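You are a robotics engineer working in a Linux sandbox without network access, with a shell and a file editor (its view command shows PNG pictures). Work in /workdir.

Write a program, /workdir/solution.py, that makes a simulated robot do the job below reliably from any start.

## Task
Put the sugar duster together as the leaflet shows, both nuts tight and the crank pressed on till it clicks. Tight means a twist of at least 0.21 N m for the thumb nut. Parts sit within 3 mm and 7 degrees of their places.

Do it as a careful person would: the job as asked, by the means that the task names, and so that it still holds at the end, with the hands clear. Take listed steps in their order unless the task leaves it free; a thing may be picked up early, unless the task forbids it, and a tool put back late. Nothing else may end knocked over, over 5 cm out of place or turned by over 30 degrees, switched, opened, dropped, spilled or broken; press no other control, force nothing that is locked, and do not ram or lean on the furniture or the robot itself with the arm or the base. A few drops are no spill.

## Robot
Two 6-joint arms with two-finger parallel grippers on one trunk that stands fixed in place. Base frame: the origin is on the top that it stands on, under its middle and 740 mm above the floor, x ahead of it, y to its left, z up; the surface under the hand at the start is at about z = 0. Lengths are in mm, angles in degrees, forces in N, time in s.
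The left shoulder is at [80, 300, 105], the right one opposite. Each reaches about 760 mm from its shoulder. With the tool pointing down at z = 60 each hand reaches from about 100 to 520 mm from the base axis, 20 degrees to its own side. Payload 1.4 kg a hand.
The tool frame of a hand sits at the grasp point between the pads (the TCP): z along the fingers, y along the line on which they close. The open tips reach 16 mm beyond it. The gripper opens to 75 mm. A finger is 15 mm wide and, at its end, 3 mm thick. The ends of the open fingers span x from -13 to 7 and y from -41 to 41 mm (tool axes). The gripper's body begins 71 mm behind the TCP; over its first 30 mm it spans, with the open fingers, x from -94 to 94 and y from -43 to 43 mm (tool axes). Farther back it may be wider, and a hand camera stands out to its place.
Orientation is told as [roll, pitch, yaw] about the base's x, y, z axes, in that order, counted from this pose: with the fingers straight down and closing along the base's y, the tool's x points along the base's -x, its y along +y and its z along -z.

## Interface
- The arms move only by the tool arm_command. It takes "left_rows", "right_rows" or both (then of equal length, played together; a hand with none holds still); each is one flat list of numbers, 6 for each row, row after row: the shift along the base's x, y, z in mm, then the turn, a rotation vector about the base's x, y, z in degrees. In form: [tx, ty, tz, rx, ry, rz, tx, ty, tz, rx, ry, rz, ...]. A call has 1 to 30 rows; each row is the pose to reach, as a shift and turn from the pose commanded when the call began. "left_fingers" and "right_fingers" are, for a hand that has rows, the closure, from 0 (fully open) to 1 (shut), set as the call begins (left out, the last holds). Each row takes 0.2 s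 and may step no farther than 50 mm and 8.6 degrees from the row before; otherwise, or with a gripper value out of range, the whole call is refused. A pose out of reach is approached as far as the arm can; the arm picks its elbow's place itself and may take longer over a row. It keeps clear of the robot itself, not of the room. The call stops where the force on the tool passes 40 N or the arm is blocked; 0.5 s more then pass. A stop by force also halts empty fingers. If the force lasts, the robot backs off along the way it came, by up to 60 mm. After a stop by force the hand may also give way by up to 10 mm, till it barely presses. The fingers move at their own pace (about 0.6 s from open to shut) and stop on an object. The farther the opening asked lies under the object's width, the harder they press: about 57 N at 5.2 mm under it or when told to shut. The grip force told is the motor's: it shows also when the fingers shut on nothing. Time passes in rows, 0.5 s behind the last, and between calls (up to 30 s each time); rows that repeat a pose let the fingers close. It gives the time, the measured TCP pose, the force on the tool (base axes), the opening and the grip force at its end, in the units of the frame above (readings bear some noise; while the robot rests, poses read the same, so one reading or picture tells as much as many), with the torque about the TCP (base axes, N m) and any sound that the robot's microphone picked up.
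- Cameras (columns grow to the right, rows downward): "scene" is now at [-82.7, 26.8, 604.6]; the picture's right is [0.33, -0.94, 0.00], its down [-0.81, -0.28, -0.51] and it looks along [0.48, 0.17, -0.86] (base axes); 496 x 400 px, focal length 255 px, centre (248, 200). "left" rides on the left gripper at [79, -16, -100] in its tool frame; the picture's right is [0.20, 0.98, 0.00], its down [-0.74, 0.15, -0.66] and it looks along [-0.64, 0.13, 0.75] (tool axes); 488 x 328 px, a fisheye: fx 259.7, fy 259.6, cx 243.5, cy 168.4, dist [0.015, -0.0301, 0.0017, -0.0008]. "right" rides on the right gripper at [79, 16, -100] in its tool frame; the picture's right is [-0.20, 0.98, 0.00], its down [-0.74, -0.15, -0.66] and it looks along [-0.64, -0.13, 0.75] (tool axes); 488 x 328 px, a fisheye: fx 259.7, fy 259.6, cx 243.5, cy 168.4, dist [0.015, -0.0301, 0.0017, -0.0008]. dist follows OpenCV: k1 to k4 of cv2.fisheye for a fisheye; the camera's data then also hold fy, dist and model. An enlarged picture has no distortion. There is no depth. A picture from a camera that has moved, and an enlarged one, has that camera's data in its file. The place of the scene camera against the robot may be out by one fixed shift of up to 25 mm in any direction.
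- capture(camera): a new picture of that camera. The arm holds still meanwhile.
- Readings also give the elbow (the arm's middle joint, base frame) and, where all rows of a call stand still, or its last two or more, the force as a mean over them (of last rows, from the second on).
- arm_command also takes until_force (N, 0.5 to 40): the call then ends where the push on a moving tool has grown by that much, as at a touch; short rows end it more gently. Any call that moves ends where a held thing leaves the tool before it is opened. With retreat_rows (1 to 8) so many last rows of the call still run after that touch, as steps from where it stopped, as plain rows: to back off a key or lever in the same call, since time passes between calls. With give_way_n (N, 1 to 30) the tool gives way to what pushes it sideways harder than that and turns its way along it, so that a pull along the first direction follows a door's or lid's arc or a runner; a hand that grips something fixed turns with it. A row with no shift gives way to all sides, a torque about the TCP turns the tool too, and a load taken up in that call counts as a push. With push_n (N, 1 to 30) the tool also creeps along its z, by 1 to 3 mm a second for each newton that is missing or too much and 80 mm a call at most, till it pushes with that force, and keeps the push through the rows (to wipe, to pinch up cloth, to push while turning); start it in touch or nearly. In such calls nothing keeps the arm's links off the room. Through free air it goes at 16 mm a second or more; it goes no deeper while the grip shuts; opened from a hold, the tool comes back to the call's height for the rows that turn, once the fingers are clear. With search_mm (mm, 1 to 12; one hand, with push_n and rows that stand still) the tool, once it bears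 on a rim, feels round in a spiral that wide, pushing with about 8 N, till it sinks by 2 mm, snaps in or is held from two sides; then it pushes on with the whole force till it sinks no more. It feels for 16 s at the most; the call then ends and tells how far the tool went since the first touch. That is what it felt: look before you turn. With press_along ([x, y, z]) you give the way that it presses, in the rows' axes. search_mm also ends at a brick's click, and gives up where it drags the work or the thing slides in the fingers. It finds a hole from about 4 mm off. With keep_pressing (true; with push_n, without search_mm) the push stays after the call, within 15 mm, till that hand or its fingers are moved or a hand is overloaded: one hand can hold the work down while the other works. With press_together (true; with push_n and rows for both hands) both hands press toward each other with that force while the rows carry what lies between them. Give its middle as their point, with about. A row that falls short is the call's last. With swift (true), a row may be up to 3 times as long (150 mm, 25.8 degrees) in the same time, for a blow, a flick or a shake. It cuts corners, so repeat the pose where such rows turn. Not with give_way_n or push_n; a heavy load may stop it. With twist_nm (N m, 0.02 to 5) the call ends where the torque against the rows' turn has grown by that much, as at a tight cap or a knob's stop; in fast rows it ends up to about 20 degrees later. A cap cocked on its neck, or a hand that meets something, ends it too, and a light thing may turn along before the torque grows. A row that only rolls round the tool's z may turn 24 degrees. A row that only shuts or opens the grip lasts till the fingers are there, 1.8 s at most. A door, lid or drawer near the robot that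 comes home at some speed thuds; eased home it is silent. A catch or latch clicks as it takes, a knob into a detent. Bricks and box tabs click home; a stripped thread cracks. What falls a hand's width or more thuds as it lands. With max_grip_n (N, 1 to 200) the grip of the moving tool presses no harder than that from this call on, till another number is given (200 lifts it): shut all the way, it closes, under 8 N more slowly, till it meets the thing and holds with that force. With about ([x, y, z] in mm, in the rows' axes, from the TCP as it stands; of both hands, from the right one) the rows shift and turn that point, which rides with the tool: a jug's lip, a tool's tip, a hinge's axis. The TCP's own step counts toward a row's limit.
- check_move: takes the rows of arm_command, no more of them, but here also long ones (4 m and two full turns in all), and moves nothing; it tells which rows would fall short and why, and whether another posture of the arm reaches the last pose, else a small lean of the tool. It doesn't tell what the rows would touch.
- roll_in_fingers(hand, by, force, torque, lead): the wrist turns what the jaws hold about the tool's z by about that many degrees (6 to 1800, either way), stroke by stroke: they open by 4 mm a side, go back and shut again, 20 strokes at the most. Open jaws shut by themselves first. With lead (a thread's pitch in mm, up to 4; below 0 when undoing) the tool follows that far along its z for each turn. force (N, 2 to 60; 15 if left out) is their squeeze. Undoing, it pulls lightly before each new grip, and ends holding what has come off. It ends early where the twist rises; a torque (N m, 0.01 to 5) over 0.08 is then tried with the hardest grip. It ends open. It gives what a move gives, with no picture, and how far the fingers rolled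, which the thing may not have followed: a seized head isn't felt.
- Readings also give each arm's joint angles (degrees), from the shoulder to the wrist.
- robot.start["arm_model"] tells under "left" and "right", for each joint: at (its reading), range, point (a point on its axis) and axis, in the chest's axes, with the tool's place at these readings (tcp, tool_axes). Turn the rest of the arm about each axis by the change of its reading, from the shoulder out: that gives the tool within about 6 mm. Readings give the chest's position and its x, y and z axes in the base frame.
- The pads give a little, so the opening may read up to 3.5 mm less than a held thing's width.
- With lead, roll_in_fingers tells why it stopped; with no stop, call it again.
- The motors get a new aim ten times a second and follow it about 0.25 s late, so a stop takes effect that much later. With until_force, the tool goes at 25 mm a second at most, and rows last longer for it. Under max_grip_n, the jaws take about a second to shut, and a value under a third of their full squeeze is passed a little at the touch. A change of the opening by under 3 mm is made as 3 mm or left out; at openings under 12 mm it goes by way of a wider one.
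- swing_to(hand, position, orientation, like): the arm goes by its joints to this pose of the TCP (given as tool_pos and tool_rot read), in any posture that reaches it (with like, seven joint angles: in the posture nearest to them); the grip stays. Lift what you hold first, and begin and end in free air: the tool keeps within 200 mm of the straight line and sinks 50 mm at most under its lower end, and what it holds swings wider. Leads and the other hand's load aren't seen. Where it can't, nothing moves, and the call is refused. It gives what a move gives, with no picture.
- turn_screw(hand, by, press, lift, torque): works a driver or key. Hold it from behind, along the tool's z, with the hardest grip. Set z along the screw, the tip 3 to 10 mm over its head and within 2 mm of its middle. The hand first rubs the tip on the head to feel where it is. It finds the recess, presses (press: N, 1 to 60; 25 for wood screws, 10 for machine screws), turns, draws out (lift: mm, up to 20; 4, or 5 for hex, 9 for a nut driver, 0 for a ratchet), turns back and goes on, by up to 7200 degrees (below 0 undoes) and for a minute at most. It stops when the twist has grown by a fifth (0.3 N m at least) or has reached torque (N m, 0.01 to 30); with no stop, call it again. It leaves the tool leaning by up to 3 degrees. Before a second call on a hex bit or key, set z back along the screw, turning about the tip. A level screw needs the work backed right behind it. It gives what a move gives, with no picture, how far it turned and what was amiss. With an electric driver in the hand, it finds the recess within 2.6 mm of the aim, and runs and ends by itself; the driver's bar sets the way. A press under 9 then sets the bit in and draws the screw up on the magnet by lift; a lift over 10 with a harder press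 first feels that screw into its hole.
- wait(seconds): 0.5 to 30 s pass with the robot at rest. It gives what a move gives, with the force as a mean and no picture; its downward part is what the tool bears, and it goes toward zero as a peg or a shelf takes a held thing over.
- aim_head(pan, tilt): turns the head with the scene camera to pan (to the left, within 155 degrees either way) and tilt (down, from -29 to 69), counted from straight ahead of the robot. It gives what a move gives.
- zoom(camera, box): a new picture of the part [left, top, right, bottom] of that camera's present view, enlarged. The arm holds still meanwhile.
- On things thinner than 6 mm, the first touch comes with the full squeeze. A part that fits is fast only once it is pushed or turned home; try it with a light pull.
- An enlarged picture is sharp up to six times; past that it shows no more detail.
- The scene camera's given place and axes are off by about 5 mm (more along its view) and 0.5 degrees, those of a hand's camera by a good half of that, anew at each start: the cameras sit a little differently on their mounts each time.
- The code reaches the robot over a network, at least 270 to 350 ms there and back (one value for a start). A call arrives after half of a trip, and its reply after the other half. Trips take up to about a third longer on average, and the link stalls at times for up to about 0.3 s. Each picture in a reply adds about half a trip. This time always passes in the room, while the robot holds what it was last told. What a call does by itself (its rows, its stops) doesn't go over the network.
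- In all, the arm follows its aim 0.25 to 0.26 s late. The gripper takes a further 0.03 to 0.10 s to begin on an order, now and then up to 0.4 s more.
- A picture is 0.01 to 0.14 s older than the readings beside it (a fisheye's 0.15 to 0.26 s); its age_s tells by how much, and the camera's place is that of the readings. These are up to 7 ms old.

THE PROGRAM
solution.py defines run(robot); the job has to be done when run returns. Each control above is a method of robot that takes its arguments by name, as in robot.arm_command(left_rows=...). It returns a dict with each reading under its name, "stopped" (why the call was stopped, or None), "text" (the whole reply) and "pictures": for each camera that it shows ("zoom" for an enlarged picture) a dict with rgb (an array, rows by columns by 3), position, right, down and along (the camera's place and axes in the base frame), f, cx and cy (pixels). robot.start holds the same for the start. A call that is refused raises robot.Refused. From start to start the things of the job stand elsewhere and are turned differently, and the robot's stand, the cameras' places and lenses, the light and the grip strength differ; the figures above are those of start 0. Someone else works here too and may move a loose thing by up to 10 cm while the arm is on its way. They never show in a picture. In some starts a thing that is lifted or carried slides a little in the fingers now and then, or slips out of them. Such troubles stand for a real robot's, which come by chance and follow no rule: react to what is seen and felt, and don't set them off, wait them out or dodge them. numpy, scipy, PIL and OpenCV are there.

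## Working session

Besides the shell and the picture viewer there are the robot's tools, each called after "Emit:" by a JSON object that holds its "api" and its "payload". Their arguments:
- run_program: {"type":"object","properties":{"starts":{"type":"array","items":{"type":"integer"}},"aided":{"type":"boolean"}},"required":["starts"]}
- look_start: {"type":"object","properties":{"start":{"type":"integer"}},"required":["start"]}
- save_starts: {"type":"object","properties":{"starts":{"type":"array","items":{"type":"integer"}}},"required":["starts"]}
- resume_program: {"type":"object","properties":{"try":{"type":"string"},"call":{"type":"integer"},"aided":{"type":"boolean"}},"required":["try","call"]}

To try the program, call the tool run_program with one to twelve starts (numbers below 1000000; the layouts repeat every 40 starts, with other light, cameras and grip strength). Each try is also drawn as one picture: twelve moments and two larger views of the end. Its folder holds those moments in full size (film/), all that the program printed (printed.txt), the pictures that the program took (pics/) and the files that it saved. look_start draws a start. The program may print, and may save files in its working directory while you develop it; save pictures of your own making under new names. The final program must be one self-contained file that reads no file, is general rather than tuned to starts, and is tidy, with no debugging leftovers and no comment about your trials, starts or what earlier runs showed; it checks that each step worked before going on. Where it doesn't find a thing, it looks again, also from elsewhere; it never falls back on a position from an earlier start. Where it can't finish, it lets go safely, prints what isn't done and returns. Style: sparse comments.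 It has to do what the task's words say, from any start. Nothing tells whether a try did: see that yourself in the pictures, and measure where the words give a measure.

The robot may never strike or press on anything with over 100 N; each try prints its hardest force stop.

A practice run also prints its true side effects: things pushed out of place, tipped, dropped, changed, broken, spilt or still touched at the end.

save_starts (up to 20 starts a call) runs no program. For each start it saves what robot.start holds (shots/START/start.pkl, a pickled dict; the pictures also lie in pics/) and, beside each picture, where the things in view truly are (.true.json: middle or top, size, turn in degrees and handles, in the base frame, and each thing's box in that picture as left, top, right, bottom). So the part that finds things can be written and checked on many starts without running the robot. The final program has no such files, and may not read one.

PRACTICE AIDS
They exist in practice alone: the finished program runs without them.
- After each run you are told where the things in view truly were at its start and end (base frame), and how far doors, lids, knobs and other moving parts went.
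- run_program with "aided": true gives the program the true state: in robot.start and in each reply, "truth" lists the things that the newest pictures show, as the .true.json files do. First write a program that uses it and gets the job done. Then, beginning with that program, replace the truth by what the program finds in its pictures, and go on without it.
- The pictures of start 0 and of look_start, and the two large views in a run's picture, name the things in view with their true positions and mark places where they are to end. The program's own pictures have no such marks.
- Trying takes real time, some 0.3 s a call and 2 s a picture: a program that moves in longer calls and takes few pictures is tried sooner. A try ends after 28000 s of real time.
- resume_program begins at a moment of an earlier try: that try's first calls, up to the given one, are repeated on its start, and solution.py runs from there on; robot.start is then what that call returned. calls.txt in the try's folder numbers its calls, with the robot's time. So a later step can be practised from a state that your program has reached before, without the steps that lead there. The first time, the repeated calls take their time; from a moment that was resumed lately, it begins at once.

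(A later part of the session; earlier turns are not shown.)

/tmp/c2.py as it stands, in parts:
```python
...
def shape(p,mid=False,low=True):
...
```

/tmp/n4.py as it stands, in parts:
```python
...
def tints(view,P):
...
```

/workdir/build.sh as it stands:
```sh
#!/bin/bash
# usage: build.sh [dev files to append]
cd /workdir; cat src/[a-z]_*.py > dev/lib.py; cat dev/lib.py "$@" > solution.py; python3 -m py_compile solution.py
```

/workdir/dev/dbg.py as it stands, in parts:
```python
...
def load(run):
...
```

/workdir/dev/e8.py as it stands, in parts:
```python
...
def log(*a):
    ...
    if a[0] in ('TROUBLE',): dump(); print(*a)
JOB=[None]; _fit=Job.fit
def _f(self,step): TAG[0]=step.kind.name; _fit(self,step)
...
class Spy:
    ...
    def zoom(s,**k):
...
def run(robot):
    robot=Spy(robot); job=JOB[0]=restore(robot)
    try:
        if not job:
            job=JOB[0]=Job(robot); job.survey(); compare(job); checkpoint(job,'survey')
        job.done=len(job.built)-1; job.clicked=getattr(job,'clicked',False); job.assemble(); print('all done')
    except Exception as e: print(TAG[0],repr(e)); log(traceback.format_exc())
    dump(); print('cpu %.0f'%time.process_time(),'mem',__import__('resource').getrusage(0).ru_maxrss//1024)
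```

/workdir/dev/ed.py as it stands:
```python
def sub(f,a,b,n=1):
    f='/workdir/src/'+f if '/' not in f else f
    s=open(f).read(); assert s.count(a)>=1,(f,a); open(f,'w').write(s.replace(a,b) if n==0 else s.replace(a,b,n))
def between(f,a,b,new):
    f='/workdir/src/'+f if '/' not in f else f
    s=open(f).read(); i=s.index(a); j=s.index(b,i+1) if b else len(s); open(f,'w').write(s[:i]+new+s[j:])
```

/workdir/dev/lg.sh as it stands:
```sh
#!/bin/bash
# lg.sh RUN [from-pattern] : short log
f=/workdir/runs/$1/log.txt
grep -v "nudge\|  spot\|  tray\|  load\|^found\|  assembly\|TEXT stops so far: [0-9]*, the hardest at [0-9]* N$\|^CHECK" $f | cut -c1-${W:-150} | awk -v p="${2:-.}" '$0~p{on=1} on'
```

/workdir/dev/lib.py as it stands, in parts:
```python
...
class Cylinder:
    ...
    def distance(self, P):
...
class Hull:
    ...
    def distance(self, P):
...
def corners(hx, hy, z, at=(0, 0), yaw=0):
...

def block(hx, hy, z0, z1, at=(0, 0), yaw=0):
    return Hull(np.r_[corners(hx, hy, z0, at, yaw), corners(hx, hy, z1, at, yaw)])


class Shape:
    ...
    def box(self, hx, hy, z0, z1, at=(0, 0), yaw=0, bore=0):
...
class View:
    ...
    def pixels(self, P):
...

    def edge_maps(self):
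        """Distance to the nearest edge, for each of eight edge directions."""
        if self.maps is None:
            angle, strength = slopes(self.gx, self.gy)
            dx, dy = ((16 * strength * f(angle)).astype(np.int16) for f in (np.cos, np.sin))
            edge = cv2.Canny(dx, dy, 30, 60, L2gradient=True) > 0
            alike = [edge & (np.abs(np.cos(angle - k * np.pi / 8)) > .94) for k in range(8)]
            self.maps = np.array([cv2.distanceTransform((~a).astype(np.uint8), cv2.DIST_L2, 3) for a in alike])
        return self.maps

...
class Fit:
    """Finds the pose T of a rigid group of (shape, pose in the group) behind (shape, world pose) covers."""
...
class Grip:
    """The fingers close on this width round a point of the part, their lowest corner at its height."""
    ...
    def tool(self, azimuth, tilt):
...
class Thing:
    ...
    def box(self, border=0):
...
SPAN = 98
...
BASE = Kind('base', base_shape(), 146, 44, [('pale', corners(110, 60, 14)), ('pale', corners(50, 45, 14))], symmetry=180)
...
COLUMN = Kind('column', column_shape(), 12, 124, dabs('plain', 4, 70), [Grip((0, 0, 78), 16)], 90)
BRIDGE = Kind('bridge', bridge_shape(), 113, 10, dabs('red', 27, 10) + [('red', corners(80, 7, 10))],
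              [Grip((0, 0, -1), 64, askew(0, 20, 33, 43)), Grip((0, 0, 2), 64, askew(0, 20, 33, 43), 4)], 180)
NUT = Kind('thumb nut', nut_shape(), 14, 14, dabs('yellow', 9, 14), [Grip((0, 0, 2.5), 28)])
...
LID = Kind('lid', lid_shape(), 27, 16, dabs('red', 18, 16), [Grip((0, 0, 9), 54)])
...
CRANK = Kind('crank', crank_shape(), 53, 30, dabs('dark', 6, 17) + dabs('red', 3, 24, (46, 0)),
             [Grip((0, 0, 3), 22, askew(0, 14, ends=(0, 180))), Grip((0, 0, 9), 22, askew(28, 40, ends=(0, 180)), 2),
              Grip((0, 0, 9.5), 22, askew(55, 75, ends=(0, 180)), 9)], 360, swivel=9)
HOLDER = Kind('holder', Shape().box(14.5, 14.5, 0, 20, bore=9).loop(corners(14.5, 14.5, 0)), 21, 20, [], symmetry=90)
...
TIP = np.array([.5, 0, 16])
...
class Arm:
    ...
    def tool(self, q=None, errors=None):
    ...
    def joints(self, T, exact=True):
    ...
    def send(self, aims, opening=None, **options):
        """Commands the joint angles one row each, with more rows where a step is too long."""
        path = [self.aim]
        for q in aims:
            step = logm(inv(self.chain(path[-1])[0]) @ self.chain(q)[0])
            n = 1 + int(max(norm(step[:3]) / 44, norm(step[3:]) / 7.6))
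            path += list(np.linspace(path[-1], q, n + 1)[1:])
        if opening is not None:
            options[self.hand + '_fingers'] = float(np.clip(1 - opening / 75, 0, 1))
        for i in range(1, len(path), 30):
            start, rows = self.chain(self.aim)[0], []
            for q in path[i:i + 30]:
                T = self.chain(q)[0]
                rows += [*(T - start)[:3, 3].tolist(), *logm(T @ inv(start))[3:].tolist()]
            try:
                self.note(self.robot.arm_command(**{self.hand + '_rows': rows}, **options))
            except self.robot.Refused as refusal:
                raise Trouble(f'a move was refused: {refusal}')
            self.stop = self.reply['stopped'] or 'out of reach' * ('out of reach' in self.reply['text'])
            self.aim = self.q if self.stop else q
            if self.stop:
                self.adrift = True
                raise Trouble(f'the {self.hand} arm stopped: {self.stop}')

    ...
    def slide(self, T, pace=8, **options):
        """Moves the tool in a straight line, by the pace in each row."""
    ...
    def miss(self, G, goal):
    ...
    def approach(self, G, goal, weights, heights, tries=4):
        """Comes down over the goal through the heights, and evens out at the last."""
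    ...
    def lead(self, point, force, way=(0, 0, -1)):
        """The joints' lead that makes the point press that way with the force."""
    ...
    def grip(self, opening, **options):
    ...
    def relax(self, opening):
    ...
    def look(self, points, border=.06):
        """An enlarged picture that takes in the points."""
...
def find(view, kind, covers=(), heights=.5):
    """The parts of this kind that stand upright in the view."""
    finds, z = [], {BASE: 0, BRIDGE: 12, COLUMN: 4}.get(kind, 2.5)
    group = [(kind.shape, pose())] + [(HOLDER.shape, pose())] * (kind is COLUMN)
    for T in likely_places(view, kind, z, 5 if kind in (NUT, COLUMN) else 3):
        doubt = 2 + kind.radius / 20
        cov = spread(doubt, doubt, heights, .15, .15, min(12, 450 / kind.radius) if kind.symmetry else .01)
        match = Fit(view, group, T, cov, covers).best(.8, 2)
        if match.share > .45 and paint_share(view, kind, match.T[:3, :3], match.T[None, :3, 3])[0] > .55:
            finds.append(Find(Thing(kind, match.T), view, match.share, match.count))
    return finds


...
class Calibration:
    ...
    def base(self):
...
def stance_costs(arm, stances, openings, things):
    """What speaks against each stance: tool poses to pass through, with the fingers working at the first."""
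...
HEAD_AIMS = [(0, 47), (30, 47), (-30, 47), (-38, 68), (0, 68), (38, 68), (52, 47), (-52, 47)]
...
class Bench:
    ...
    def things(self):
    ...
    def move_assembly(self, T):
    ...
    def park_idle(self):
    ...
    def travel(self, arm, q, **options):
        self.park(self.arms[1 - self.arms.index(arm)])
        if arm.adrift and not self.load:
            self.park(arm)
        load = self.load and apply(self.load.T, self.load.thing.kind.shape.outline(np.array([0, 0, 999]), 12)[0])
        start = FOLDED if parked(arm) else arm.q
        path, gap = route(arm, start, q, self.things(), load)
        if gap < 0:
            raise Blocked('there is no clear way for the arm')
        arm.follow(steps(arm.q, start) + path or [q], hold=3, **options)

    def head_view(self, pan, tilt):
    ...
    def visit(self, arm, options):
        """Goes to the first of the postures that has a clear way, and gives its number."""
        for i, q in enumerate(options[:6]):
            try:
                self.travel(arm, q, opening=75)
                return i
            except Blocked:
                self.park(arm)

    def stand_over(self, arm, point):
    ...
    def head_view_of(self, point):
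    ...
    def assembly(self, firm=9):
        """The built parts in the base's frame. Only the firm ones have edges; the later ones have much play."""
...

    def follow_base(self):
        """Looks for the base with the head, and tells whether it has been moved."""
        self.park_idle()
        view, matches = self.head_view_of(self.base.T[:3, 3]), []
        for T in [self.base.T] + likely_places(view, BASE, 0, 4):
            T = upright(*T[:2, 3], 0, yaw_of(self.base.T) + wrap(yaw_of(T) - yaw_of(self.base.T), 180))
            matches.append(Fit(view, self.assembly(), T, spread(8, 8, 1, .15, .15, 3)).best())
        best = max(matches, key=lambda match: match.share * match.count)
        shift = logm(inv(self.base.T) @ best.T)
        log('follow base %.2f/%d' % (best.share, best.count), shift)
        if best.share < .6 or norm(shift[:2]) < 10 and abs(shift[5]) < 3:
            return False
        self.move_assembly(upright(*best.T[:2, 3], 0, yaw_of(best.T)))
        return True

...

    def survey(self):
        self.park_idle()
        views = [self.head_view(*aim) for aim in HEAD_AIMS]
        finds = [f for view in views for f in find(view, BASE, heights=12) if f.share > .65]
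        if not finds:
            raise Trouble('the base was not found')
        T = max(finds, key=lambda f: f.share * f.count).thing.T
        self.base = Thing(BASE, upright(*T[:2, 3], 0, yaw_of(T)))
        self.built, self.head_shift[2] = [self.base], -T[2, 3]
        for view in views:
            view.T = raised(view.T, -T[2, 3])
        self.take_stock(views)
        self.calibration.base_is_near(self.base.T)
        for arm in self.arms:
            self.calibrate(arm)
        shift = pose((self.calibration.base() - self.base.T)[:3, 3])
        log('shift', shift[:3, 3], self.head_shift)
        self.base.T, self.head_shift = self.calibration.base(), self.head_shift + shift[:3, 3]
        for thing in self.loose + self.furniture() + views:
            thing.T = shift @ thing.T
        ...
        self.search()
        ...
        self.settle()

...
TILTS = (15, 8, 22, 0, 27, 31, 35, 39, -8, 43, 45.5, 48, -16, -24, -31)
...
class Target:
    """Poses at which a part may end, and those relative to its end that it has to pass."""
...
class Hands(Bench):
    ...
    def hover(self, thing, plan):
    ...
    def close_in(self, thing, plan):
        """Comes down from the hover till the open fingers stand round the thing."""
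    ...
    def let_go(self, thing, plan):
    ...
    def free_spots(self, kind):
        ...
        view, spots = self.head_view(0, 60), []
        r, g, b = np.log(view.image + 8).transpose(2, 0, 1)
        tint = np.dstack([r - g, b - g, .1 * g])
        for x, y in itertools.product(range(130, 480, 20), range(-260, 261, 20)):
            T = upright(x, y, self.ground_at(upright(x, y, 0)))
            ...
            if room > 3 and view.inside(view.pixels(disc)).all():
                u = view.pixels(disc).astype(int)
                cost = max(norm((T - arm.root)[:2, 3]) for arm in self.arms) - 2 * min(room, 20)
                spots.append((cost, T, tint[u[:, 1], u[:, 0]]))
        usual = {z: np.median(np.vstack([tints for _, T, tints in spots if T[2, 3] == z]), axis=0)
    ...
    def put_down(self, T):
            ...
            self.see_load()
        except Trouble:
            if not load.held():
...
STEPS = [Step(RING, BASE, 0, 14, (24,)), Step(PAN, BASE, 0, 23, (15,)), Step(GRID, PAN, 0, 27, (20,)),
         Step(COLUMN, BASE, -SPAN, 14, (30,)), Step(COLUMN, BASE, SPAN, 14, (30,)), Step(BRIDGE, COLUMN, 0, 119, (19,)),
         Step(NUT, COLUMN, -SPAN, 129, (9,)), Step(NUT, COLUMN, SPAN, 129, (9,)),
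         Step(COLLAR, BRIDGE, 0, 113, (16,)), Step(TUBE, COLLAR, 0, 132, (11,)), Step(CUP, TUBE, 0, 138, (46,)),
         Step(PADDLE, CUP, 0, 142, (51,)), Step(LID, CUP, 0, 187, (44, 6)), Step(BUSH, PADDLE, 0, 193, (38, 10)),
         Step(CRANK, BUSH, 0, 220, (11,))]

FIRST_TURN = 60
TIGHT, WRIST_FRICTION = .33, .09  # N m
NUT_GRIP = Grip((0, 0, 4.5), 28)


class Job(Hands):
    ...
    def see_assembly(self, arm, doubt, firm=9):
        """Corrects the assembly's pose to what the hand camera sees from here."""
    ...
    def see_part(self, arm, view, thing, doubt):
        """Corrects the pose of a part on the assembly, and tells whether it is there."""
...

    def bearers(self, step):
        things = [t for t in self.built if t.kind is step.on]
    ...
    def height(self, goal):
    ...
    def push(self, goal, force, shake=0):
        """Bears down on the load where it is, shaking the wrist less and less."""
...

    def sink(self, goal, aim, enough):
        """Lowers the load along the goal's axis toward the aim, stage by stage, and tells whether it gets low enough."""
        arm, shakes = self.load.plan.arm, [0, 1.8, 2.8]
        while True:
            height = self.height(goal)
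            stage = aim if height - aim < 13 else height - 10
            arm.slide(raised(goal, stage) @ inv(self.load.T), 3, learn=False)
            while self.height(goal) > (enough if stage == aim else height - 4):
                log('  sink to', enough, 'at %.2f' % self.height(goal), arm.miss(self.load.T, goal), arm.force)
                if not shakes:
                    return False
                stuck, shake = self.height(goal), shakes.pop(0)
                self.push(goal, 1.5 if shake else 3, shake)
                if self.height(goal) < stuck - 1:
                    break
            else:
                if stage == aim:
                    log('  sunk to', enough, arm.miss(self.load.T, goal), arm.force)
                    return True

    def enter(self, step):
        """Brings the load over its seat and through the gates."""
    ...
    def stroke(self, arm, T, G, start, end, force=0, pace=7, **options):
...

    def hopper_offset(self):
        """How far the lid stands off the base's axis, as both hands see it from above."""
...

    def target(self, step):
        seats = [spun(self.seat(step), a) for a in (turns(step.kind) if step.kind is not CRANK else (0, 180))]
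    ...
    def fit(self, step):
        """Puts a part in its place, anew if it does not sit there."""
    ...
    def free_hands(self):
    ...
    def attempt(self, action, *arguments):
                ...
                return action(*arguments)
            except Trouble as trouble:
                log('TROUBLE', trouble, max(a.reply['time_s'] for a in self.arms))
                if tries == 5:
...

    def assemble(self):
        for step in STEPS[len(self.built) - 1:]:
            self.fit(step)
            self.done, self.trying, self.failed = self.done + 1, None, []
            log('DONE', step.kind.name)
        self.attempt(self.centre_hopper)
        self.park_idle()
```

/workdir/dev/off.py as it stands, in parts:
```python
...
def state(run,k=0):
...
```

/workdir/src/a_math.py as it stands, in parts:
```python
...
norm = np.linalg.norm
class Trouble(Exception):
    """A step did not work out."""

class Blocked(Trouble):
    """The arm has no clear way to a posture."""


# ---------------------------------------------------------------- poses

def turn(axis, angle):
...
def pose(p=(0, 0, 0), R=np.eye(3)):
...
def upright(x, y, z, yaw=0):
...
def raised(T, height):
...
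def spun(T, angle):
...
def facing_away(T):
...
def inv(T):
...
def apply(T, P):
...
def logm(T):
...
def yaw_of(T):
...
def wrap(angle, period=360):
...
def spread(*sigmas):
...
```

View /workdir/m1.png

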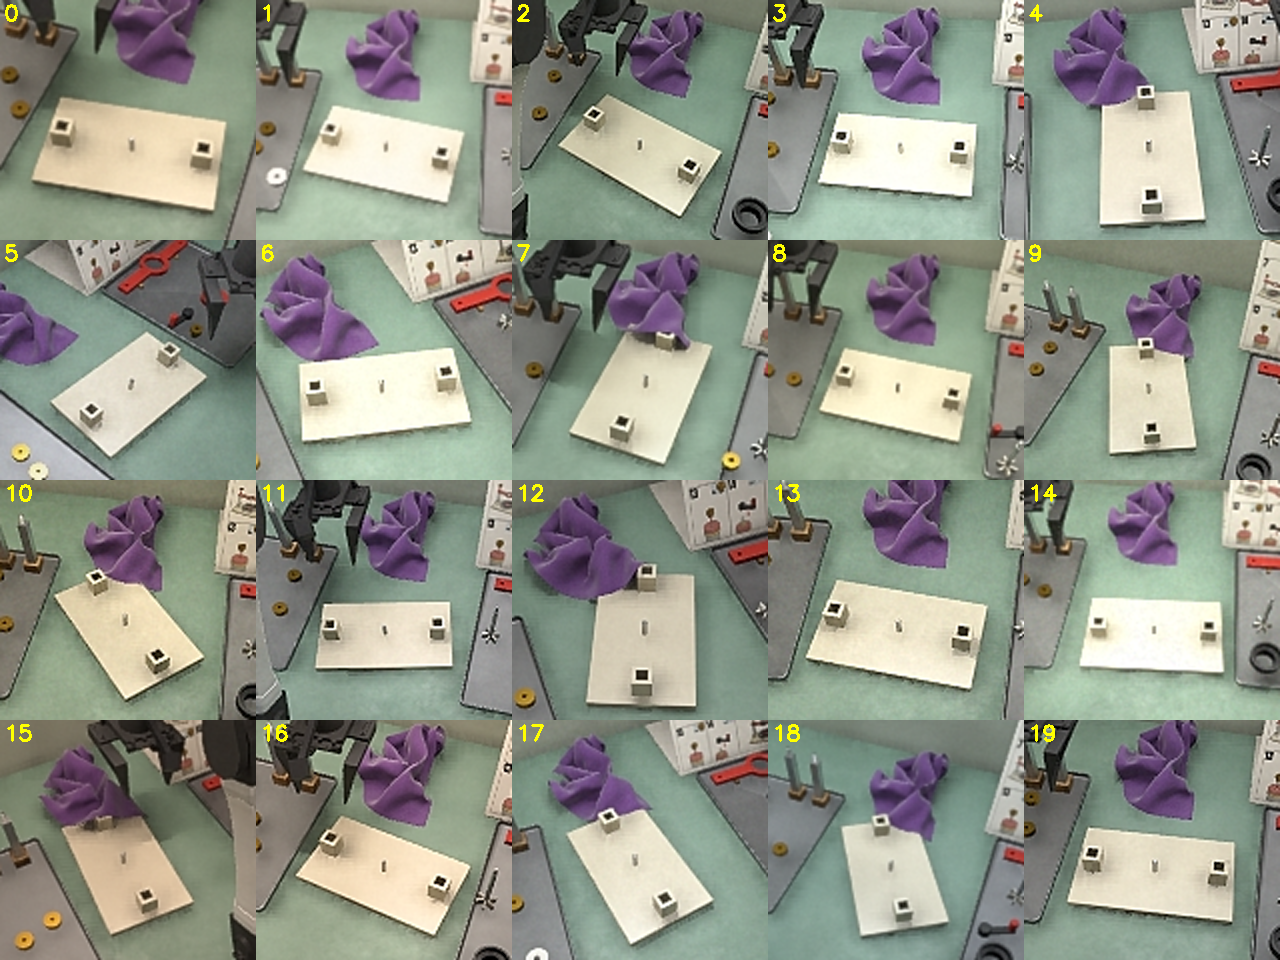

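```bash
cd /workdir && cat > /tmp/e3.py <<'EOF'
exec(open('/workdir/dev/ed.py').read())
sub('a_math.py','''

class Blocked(Trouble):
    """The arm has no clear way to a posture."""
''','')
sub('h_bench.py',"raise Blocked(","raise Trouble(")
sub('h_bench.py',"except Blocked:","except Trouble:")
between('j_job.py','    def sink(','    def enter(','''    def sink(self, goal, aim, enough):
        """Lowers the load along the goal's axis toward the aim, stage by stage, and tells whether it gets low enough."""
        arm, shakes = self.load.plan.arm, [0, 1.8, 2.8]
        while True:
            start = self.height(goal)
            stage = aim if start - aim < 13 else start - 10
            arm.slide(raised(goal, stage) @ inv(self.load.T), 3, learn=False)
            reached = self.height(goal)
            log('  sink to', enough, 'at %.2f' % reached, arm.miss(self.load.T, goal), arm.force)
            if stage == aim and reached < enough:
                return True
            while (stage == aim or reached > start - 4) and self.height(goal) > max(reached - 1, enough):
                if not shakes:
                    return False
                shake = shakes.pop(0)
                self.push(goal, 1.5 if shake else 3, shake)
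                log('  pushed', shake, arm.miss(self.load.T, goal), arm.force)

''')
sub('c_vision.py','''    def edge_maps(self):''','''    def tints(self, P):
        """The colours at these points, with little weight on their brightness."""
        u = np.clip(self.pixels(P) + .5, 0, self.size - 1).astype(int)
        r, g, b = np.log(self.image[u[:, 1], u[:, 0]] + 8).T
        return np.c_[r - g, b - g, .1 * g]

    def edge_maps(self):''')
sub('i_hands.py','''        r, g, b = np.log(view.image + 8).transpose(2, 0, 1)
        tint = np.dstack([r - g, b - g, .1 * g])
''','')
sub('i_hands.py','''                u = view.pixels(disc).astype(int)
''','')
sub('i_hands.py','tint[u[:, 1], u[:, 0]]','view.tints(disc)')
between('h_bench.py','    def follow_base(','        shift = logm','''    def head_on_base(self):
        self.park_idle()
        view, matches = self.head_view_of(self.base.T[:3, 3]), []
        for T in [self.base.T] + likely_places(view, BASE, 0, 4):
            T = upright(*T[:2, 3], 0, yaw_of(self.base.T) + wrap(yaw_of(T) - yaw_of(self.base.T), 180))
            matches.append(Fit(view, self.assembly(), T, spread(8, 8, 1, .15, .15, 3)).best())
        return view, max(matches, key=lambda match: match.share * match.count)

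    def follow_base(self):
        """Looks for the base with the head, and tells whether it has been moved."""
        _, best = self.head_on_base()
''')
between('h_bench.py','    def survey(','        T = max(finds','''    def survey(self):
        self.park_idle()
        for aside, up in (0, 0), (14, 8), (-14, 14):
            views = [self.head_view(pan + aside, tilt - up) for pan, tilt in HEAD_AIMS]
            finds = [f for view in views for f in find(view, BASE, heights=12) if f.share > .65]
            if finds:
                break
        else:
            raise Trouble('the base was not found')
''')
sub('e_find.py','''    finds, z = [], {BASE: 0, BRIDGE: 12, COLUMN: 4}.get(kind, 2.5)
    group = [(kind.shape, pose())] + [(HOLDER.shape, pose())] * (kind is COLUMN)
    for T in likely_places(view, kind, z, 5 if kind in (NUT, COLUMN) else 3):
''','''    finds, levels = [], {BASE: [0], BRIDGE: [12, 2.5], COLUMN: [4]}.get(kind, [2.5])
    group = [(kind.shape, pose())] + [(HOLDER.shape, pose())] * (kind is COLUMN)
    for T in [T for z in levels for T in likely_places(view, kind, z, 5 if kind in (NUT, COLUMN) else 3)]:
''')
sub('j_job.py','''NUT_GRIP = Grip((0, 0, 4.5), 28)
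''','''NUT_GRIP = Grip((0, 0, 4.5), 28)
DRAW = 38
''')
sub('j_job.py','''    def bearers(self, step):''','''    def covered_socket(self):
        """The place along the base of a socket that has something lying on it."""
        view, match = self.head_on_base()
        plate = np.median(view.tints(apply(match.T, np.vstack([square(h, 14) for h in (30, 60)]))), axis=0)
        for x in -SPAN, SPAN:
            rim = np.vstack([square(h, 44) for h in (10, 11, 12)]) + [x, 0, 0]
            share = np.mean(norm(view.tints(apply(match.T, rim)) - plate, axis=1) > .25)
            log('  socket', x, 'covered %.3f' % share, '%.2f/%d' % (match.share, match.count))
            if match.share > .6 and share > .025:
                return x

    def draw_base(self, x):
        """Takes the base by the socket at x and draws it that way, as straight as there is room for."""
        others, rim = [t for t in self.things() if t is not self.base], square(1, 6) * [125, 75, 1]
        ways = {angle: self.base.T[:3, :3] @ turn(2, angle)[:, 0] * np.sign(x) for angle in (0, 20, -20, 40, -40)}
        room = {angle: min(t.distance(apply(self.base.T, rim) + (DRAW + 8) * way).min() for t in others)
                for angle, way in ways.items()}
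        way = ways[max(ways, key=lambda angle: min(room[angle], 8) - abs(angle) / 20)]
        options = []
        for arm, azimuth, tilt in itertools.product(self.arms, range(0, 360, 90), TILTS):
            G = Grip((x, 0, 28), 28).tool(azimuth, tilt)
            stance = [pose(shift) @ self.base.T @ G for shift in (0 * way, (0, 0, 42), DRAW * way)]
            options.append((stance_costs(arm, [stance], (28, 48), others)[0] + .12 * abs(tilt - 15), arm, G))
        cost, arm, G = min(options, key=lambda option: option[0])
        log('draw', arm.hand, cost, room, way)
        if np.isinf(cost):
            return
        self.travel(arm, arm.joints(raised(self.base.T, 42) @ G), opening=48)
        self.see_assembly(arm, 3)
        arm.slide(raised(self.base.T, 5) @ G, 5)
        arm.approach(inv(G), self.base.T, np.array([.3, .3, .3, .4, .4, .5]), [0], 1)
        arm.grip(0, max_grip_n=200)
        start, drawn, force = arm.tool(), 0, 1
        while 22 < arm.opening < 29 and drawn < DRAW - 3 and force < 16:
            T = pose(way * min(drawn + 8, DRAW)) @ start
            arm.send([arm.joints(T) + arm.sag + arm.lead(T[:3, 3], force, way)] * 3)
            before, drawn = drawn, way @ (arm.tool() @ pose(TIP) - start @ pose(TIP))[:3, 3]
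            force += drawn < before + 3
            log('  drawn %.1f' % drawn, force, logm(inv(T) @ arm.tool()), arm.force, arm.opening)
        arm.relax(48)
        self.move_assembly(pose(way * drawn) @ self.base.T)
        arm.slide(raised(arm.tool(), 40), 5)
        self.see_assembly(arm, 6)

    def uncover(self):
        """Draws the base out from under what lies on one of its sockets."""
        for _ in range(2):
            x = self.covered_socket()
            if not x:
                return
            self.draw_base(-x)

    def bearers(self, step):''')
sub('b_shape.py','''def block(''','''def square(half, z):
    ends = corners(half, half, z)
    return np.linspace(ends, np.roll(ends, 1, 0), 16, endpoint=False).reshape(-1, 3)


def block(''')
between('j_job.py','    def hopper_offset(','    def target(','''    def hopper_errors(self, lid, crank):
        """How far the lid is off the base's axis and the crank off its line, as both hands see it from above."""
        offsets = []
        for arm in self.arms:
            if self.stand_over(arm, apply(self.base.T, [0, 0, 90])):
                self.see_assembly(arm, 2, 3)
                for thing in lid, crank:
                    T = inv(self.base.T) @ thing.T
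                    thing.T = self.base.T @ upright(*T[:2, 3], SEAT_HEIGHTS[thing.kind], yaw_of(T))
                self.see_part(arm, arm.look(crank.box(5)), crank, 3)
                if self.see_part(arm, arm.look(lid.box(12)), lid, 2):
                    offsets.append(apply(inv(self.base.T) @ lid.T, [0, 0, 16]) * [1, 1, 0])
        log('  OFFSETS', *offsets, wrap(yaw_of(inv(self.base.T) @ crank.T), 180))
        if not offsets:
            raise Trouble('the lid is not where it was seen')
        return np.mean(offsets, axis=0), wrap(yaw_of(inv(self.base.T) @ crank.T), 180)

    def centre_hopper(self):
        """Takes up the play of the stacked parts by the crank, so that they stand over the middle of the base."""
        lid, crank = (next(t for t in self.built if t.kind is kind) for kind in (LID, CRANK))
        offset, twist = self.hopper_errors(lid, crank)
        for rounds in range(4):
            if norm(offset) < 1.4 + .2 * rounds and abs(twist) < 4:
                return
            twist = np.clip(twist, -25, 25)
            crank.T = self.base.T @ upright(*offset[:2], SEAT_HEIGHTS[CRANK], yaw_of(inv(self.base.T) @ crank.T))
            plan = self.plan(crank, Target([crank.T], [pose(), upright(0, 0, 0, -twist)]), self.arms)
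            if not plan:
                break
            arm, G, shift = plan.arm, inv(plan.tool), pose(-self.base.T[:3, :3] @ offset)
            self.hover(crank, plan)
            self.close_in(crank, plan)
            if not self.see_part(arm, arm.look(lid.box(8)), lid, 2):
                raise Trouble('the lid is not where it was seen')
            goal = (shift @ lid.T)[:2, 3]
            arm.grip(0, max_grip_n=200)
            hub = spun(arm.tool() @ G, -twist)
            if abs(twist) > 2:
                self.stroke(arm, hub, plan.tool, twist, 0, pace=3)
            crank.T = spun(crank.T, -twist)
            for _ in range(3):
                if not self.see_part(arm, arm.look(lid.box(8)), lid, 1.5) or norm(goal - lid.T[:2, 3]) < .6:
                    break
                log('  centre', goal - lid.T[:2, 3], arm.miss(G, hub))
                hub[:2, 3] = before = (arm.tool() @ G)[:2, 3]
                arm.approach(G, pose((*goal - lid.T[:2, 3], 0)) @ hub, np.array([1, 1, .3, .3, .3, .25]), [0], 2)
                for thing in lid, crank:
                    thing.T = pose((*(arm.tool() @ G)[:2, 3] - before, 0)) @ thing.T
            self.let_go(crank, plan)
            offset, twist = self.hopper_errors(lid, crank)
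        if norm(offset) > 2.5:
            raise Trouble('the hopper does not stand over the middle of the base')

''')
sub('j_job.py','''

FIRST_TURN = 60''','''SEAT_HEIGHTS = {step.kind: step.z for step in STEPS}
FIRST_TURN = 60''')
sub('j_job.py','''            except Trouble as trouble:
                log('TROUBLE', trouble, max''','''            except (Trouble, self.robot.Refused) as trouble:
                log('TROUBLE', trouble, max''')
between('j_job.py','    def assemble(',None,'''    def assemble(self):
        if len(self.built) == 1:
            self.attempt(self.uncover)
            log('DONE', 'uncover')
        for step in STEPS[len(self.built) - 1:]:
            self.fit(step)
            self.done, self.trying, self.failed = self.done + 1, None, []
            log('DONE', step.kind.name)
        self.attempt(self.centre_hopper)

    def leave(self):
        """Puts down what is held and takes the hands clear."""
        for _ in range(3):
            try:
                if self.load or self.done < len(STEPS):
                    self.free_hands()
                return self.park_idle()
            except (Trouble, self.robot.Refused) as trouble:
                print(f'While clearing the hands: {trouble}.')


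def run(robot):
    job = Job(robot)
    try:
        job.survey()
        job.assemble()
        print('The sugar duster is put together.')
    except (Trouble, robot.Refused) as trouble:
        undone = [step.kind.name for step in STEPS[job.done:]] or ['centring the hopper']
        print(f'Stopped, as {trouble}. Not done: {", ".join(undone)}.')
    job.leave()
''')
sub('/workdir/dev/e8.py',"job.assemble(); print('all done')","job.assemble(); print('all done'); job.leave()")
sub('/workdir/dev/e8.py',"    except Exception as e: print(TAG[0],repr(e)); log(traceback.format_exc())","    except Trouble as e: print(TAG[0],repr(e)); log(traceback.format_exc()); job.leave()\n    except Exception as e: print(TAG[0],repr(e)); log(traceback.format_exc())")
sub('/workdir/dev/e8.py',"JOB=[None];","JOB=[None]; TAG[0]='';")
EOF
python3 /tmp/e3.py && ./build.sh dev/drv.py dev/e8.py && python3 -m pyflakes dev/lib.py 2>/dev/null | grep -v "undefined name 'log'" ; cat > /tmp/t1.py <<'EOF'
exec(open('/workdir/dev/off.py').read())
for s in(7,15,12):
    job=state('034_start%d'%s,0)
    class Stop(Exception): pass
    def tr(arm,q,**k): print(arm.hand,q); raise Stop
    job.travel=tr
    x=-SPAN if facing_away(job.base.T) is job.base.T else SPAN
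    try: job.draw_base(x)
    except Stop: pass
EOF
python3 /tmp/t1.py; grep -n "CHECKPOINT survey" runs/034_start{7,15,12}/log.txt; for s in 7 15 12; do grep -n "wait" runs/034_start$s/calls.txt | head -1; done
```

```text
draw left 0.5111647683108351 {0: np.float64(66.65650019450831), 20: np.float64(53.213098893178824), -20: np.float64(51.259645669648506), 40: np.float64(39.12787048640979), -40: np.float64(38.2487462728256)} [-1.    0.03  0.  ]
left [ 29.17  -5.86 117.94  53.54  98.05  27.07]
draw right 0.5706914100706311 {0: np.float64(28.222740909365058), 20: np.float64(44.083430509283374), -20: np.float64(12.66430259521647), 40: np.float64(58.33333815037281), -40: np.float64(-0.7153071543816338)} [-1.    0.06  0.  ]
right [ 25.48 -15.47 126.71  57.59  99.09  29.88]
draw right 0.7086763786734235 {0: np.float64(26.195484787079522), 20: np.float64(41.778493239062925), -20: np.float64(12.756171068659825), 40: np.float64(31.30583455592989), -40: np.float64(3.081531661391608)} [-0.92  0.4   0.  ]
right [ 26.09  -0.02 113.68  56.64  78.91 -38.05]
runs/034_start7/log.txt:28:CHECKPOINT survey 217.1
runs/034_start15/log.txt:25:CHECKPOINT survey 203.6
runs/034_start12/log.txt:24:CHECKPOINT survey 163.7
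62:62 217.1 s wait
61:61 203.6 s wait
52:52 163.7 s wait
```

```bash
cd /workdir && cat > /tmp/e4.py <<'EOF'
exec(open('/workdir/dev/ed.py').read())
sub('j_job.py','''            twist = np.clip(twist, -25, 25)
            crank.T = self.base.T @ upright(*offset[:2], SEAT_HEIGHTS[CRANK], yaw_of(inv(self.base.T) @ crank.T))
            plan = self.plan(crank, Target([crank.T], [pose(), upright(0, 0, 0, -twist)]), self.arms)
            if not plan:
                break
''','''            crank.T = self.base.T @ upright(*offset[:2], SEAT_HEIGHTS[CRANK], yaw_of(inv(self.base.T) @ crank.T))
            for twist in np.clip(twist, -25, 25), 0:
                plan = self.plan(crank, Target([crank.T], [pose(), upright(0, 0, 0, -twist)]), self.arms)
                if plan:
                    break
            else:
                break
''')
EOF
python3 /tmp/e4.py && ./build.sh dev/drv.py dev/e8.py && echo 034_start15 > dev/resume.txt && echo "bearing ring" > dev/stop.txt
```

```text
(no output)
```

Emit:
{"api": "resume_program", "payload": {"try": "034_start15", "call": 61, "aided": true}}

```text
start 15: the program ran to its end; ended at 339 s after 66 calls; force stops 0; side effects: none; picture: runs/035_start15/film.png
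truly, at the start (base frame, mm): duster base middle [346.0, -217.0, 22.0], turned 176.0 degrees; bearing ring middle [127.0, -2.0, 5.0], turned -29.0 degrees; catch pan middle [242.0, 100.0, 16.0], turned -90.0 degrees; wire grid middle [398.0, 100.0, 17.0], turned -90.0 degrees; hopper bridge middle [438.0, -560.0, 17.0], turned -90.0 degrees; square column middle [445.0, -5.0, 66.0], turned -90.0 degrees; square column middle [445.0, -60.0, 66.0], turned -90.0 degrees; spout collar middle [215.0, -515.0, 19.0], turned 71.0 degrees; hopper tube middle [43.0, -673.0, 26.0], turned 134.0 degrees; sieve cup middle [47.0, -520.0, 28.0], turned -148.0 degrees; stirring paddle middle [363.0, -492.0, 49.0], turned 92.0 degrees; hopper lid middle [282.0, -638.0, 12.0], turned 145.0 degrees; shaft bush middle [288.0, -709.0, 10.0], turned -105.0 degrees; thumb nut middle [281.0, -11.0, 11.0], turned -139.0 degrees; thumb nut middle [295.0, -63.0, 11.0], turned -43.0 degrees; crank handle middle [360.0, -559.0, 19.0], turned -90.0 degrees
truly, at the end (base frame, mm): duster base middle [313.0, -216.0, 22.0], turned 176.0 degrees; bearing ring middle [313.0, -217.0, 19.0], turned 176.0 degrees; catch pan middle [242.0, 100.0, 16.0], turned -90.0 degrees; wire grid middle [398.0, 100.0, 17.0], turned -90.0 degrees; hopper bridge middle [438.0, -560.0, 17.0], turned -90.0 degrees; square column middle [445.0, -5.0, 66.0], turned -90.0 degrees; square column middle [445.0, -60.0, 66.0], turned -90.0 degrees; spout collar middle [215.0, -515.0, 19.0], turned 71.0 degrees; hopper tube middle [43.0, -673.0, 26.0], turned 134.0 degrees; sieve cup middle [47.0, -520.0, 28.0], turned -148.0 degrees; stirring paddle middle [363.0, -492.0, 49.0], turned 92.0 degrees; thumb nut middle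 [281.0, -11.0, 11.0], turned -139.0 degrees; thumb nut middle [295.0, -63.0, 11.0], turned -43.0 degrees; crank handle middle [360.0, -559.0, 19.0], turned -90.0 degrees; napkin middle [555.0, -225.0, 21.0], its own corners [[665.0, -265.0, 1.0], [616.0, -163.0, 1.0], [591.0, -149.0, 5.0], [426.0, -313.0, 1.0]], 28% lying open; pan tray middle [320.0, 40.0, 12.0], turned -90.0 degrees
bearing ring KeyError('stop')
cpu 13 mem 143
```

```bash
cd /workdir && dev/lg.sh 035_start15 | head -50; python3 - <<'EOF'
import glob,json,numpy as np,cv2
from PIL import Image
ims=[]
for p in sorted(glob.glob('/workdir/runs/035_start15/pics/*zoom.png'))[:4]:
    im=np.array(Image.open(p).convert('RGB')); ims.append(cv2.resize(im,(496,int(496*im.shape[0]/im.shape[1]))))
    ims[-1]=cv2.copyMakeBorder(ims[-1],0,496-ims[-1].shape[0],0,0,0)
Image.fromarray(np.vstack([np.hstack(ims[:2]),np.hstack(ims[2:])])).save('/workdir/m1.png')
EOF
```

```text
RESTORED /workdir/runs/034_start15/ck_203.6.pkl 203.6
   TRUTH square column [445. -60.  66.] -90.0 {'tilt': 0}
   TRUTH thumb nut [295. -63.  11.] -43.0 {'tilt': 0}
  socket -98 covered 0.786 0.80/229
draw right 0.5706914100706311 {0: np.float64(28.222740909365058), 20: np.float64(44.083430509283374), -20: np.float64(12.66430259521647), 40: np.float
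  drawn 1.5 2 [-5.91  0.14  1.63  0.   -1.23 -0.59] [ 8.1 -1.5 -0.7] 27.9
  drawn 2.4 3 [-6.48 -0.37  2.08  0.09 -1.05 -0.71] [10.2  1.8 -0.3] 27.9
  drawn 4.5 4 [-5.36 -0.57  1.87  0.21 -1.06 -0.72] [10.  -1.2  0.6] 27.9
  drawn 6.8 5 [-5.07 -0.61  1.83  0.24 -1.1  -0.76] [10.   1.3 -0.4] 27.9
  drawn 9.6 6 [-4.65 -0.76  1.71  0.3  -0.88 -0.68] [10.3  1.   0.1] 27.9
  drawn 14.1 6 [-3.06 -1.53  1.49  0.29 -0.64 -0.85] [10.7  0.5  1.1] 27.9
  drawn 19.1 6 [-2.68 -1.95  1.04  0.21 -0.58 -1.  ] [10.5  1.   0.5] 27.9
  drawn 23.2 6 [-3.52 -1.7   1.42  0.23 -0.63 -0.89] [10.4 -0.6  0.9] 27.9
  drawn 28.9 6 [-2.06 -1.56  0.79  0.27 -0.35 -0.91] [11.7 -1.1  0.1] 27.9
  drawn 33.8 6 [-2.82 -2.09  1.14  0.22 -0.3  -1.04] [10.3 -0.3 -0.3] 27.9
  drawn 34.5 7 [-3.19 -2.    1.22  0.28 -0.31 -1.01] [ 9.8 -1.2  1.3] 27.9
  drawn 36.9 8 [-1.01 -1.74  0.51  0.35 -0.08 -0.92] [10.7 -1.  -0.3] 27.9
   TRUTH duster base [ 313. -216.   22.] 176.0 {'tilt': 0}
  socket -98 covered 0.000 0.91/234
  socket 98 covered 0.000 0.91/234
DONE uncover
bearing ring right cost 24.1 tilt 22 50 284.1
  at grip [ 0.1   1.39 -1.66 -0.56  0.13  0.07]
  opening 30.1 32
  over gate [-0.03 -0.62 -4.21  0.07 -0.75  1.46]
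  sink to 20.5 at 15.55 [ -0.13   0.26 -15.55  -0.2   -0.09   0.04] [-1.5  1.5  2.9]
  sink to 2.5 at 5.15 [-0.29 -0.38 -5.15 -0.01 -0.04 -0.17] [ 0.2 -0.8  3.4]
  sink to 2.5 at 0.10 [-0.35 -0.69 -0.1  -0.09  0.13 -0.22] [-1.4 -1.   6.2]
   TRUTH bearing ring [ 313. -217.   19.] 176.0 {'tilt': 0}
  bearing ring 0.93/335 [-0.07 -0.75 -0.15  0.03  0.02 -0.  ]
  PLACED [  -0.32    0.68   -0.15    0.04   -0.03 -150.  ]
DONE bearing ring
Traceback (most recent call last):
  File "solution.py", line 2038, in run
    job.done=len(job.built)-1; job.clicked=getattr(job,'clicked',False); job.assemble(); print('all done'); job.leave()
                                                                         ~~~~~~~~~~~~^^
  File "solution.py", line 1911, in assemble
    log('DONE', step.kind.name)
    ~~~^^^^^^^^^^^^^^^^^^^^^^^^
  File "solution.py", line 2016, in log
    if a[0]=='DONE' and a[1]==open('/workdir/dev/stop.txt').read().strip(): raise KeyError('stop')
                                                                            ^^^^^^^^^^^^^^^^^^^^^^
KeyError: 'stop'
```

View /workdir/m1.png

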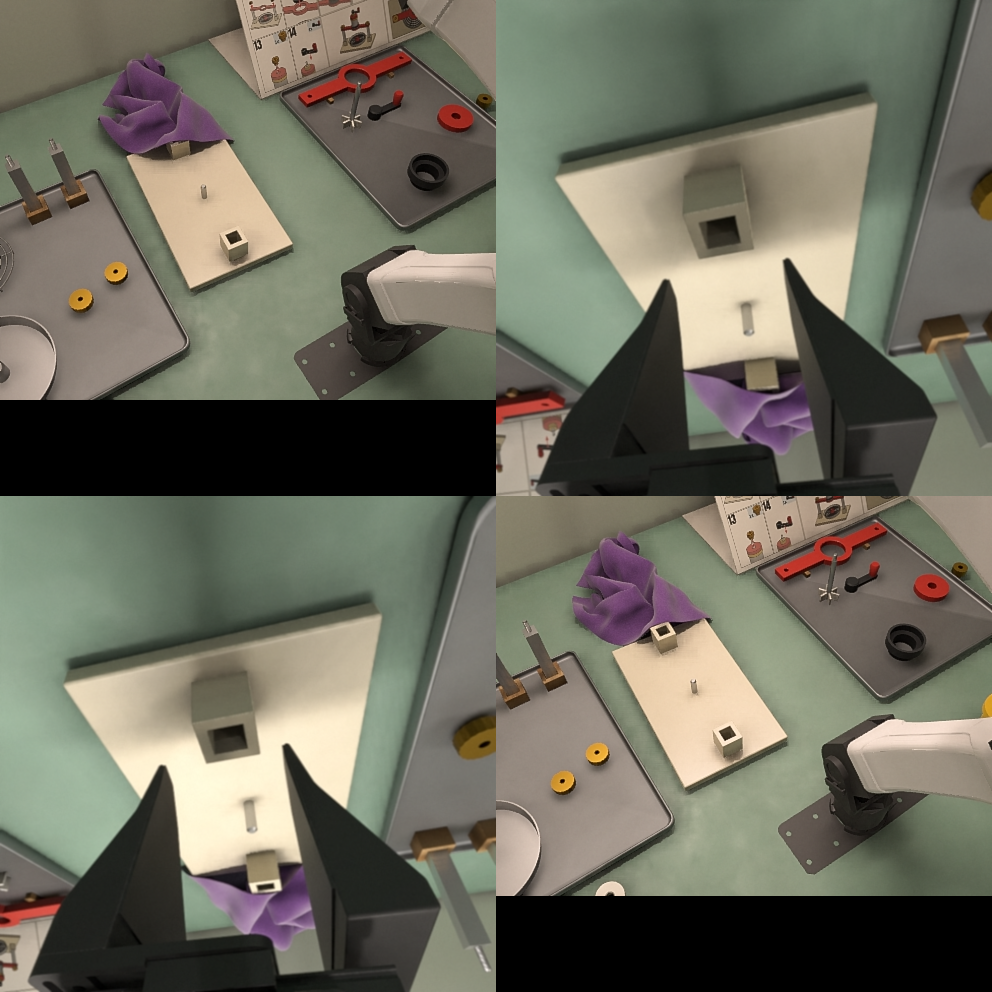

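```bash
cd /workdir && sed -i 's/^DRAW = 38/DRAW = 46/; s/start, drawn, force = arm.tool(), 0, 1/start, drawn, force = arm.tool(), 0, 3/; s/(DRAW + 8) \* way/DRAW * way/' src/j_job.py && ./build.sh dev/drv.py dev/e8.py && echo 034_start0 > dev/resume.txt && echo none > dev/stop.txt; grep "CHECKPOINT" runs/034_start0/log.txt | tail -2; grep " wait" runs/034_start0/calls.txt | tail -2
```

```text
CHECKPOINT bush 1561.5
CHECKPOINT crank 1620.7
701 1561.5 s wait
738 1620.7 s wait
```

Emit:
{"api": "resume_program", "payload": {"try": "034_start0", "call": 738, "aided": true}}

```text
start 0: the program ran to its end; ended at 2180 s after 270 calls; force stops 0; side effects: none; picture: runs/036_start0/film.png
truly, at the start (base frame, mm): duster base middle [325.0, 182.0, 22.0], turned -82.0 degrees; catch pan middle [281.0, 547.0, 16.0], turned -149.0 degrees; wire grid middle [448.0, 550.0, 17.0], turned -90.0 degrees; hopper bridge middle [488.0, -110.0, 17.0], turned -90.0 degrees; square column middle [495.0, 445.0, 66.0], turned -90.0 degrees; spout collar middle [293.0, -40.0, 19.0], turned -40.0 degrees; hopper tube middle [85.0, -72.0, 26.0], turned -3.0 degrees; sieve cup middle [269.0, -206.0, 32.0], turned 77.0 degrees; stirring paddle middle [370.0, -36.0, 49.0], turned 116.0 degrees; hopper lid middle [346.0, -198.0, 12.0], turned -6.0 degrees; shaft bush middle [421.0, -219.0, 14.0], turned 152.0 degrees; thumb nut middle [339.0, 362.0, 11.0], turned -135.0 degrees; thumb nut middle [396.0, 409.0, 11.0], turned 28.0 degrees; crank handle middle [410.0, -109.0, 19.0], turned -90.0 degrees; hopper tray middle [370.0, -110.0, 7.0], turned -90.0 degrees; pan tray middle [370.0, 490.0, 12.0], turned -90.0 degrees
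truly, at the end (base frame, mm): duster base middle [325.0, 182.0, 22.0], turned -82.0 degrees; catch pan middle [325.0, 182.0, 35.0], turned 146.0 degrees; wire grid middle [326.0, 181.0, 40.0], turned -139.0 degrees; hopper bridge middle [325.0, 182.0, 124.0], turned -81.0 degrees; square column middle [311.0, 279.0, 76.0], turned -83.0 degrees; square column middle [339.0, 85.0, 76.0], turned -82.0 degrees; spout collar middle [326.0, 181.0, 128.0], turned 4.0 degrees; hopper tube middle [327.0, 181.0, 158.0], turned 110.0 degrees; sieve cup middle [326.0, 182.0, 165.0], turned 114.0 degrees; stirring paddle middle [326.0, 182.0, 187.0], turned 159.0 degrees; hopper lid middle [326.0, 181.0, 195.0], turned 37.0 degrees; shaft bush middle [326.0, 181.0, 203.0], turned -161.0 degrees; thumb nut middle [339.0, 85.0, 136.0], turned 78.0 degrees; thumb nut middle [311.0, 279.0, 136.0], turned -56.0 degrees; crank handle middle [328.0, 159.0, 235.0], turned -81.0 degrees
TROUBLE the hopper does not stand over the middle of the base 1907.5
TROUBLE the crank is not where it was seen 2094.4
TROUBLE the base is not where it was seen 2116.3
TROUBLE the base is not where it was seen 2137.3
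TROUBLE the base is not where it was seen 2156.4
TROUBLE the base is not where it was seen 2173.3
 Trouble('the base is not where it was seen')
cpu 30 mem 127
```

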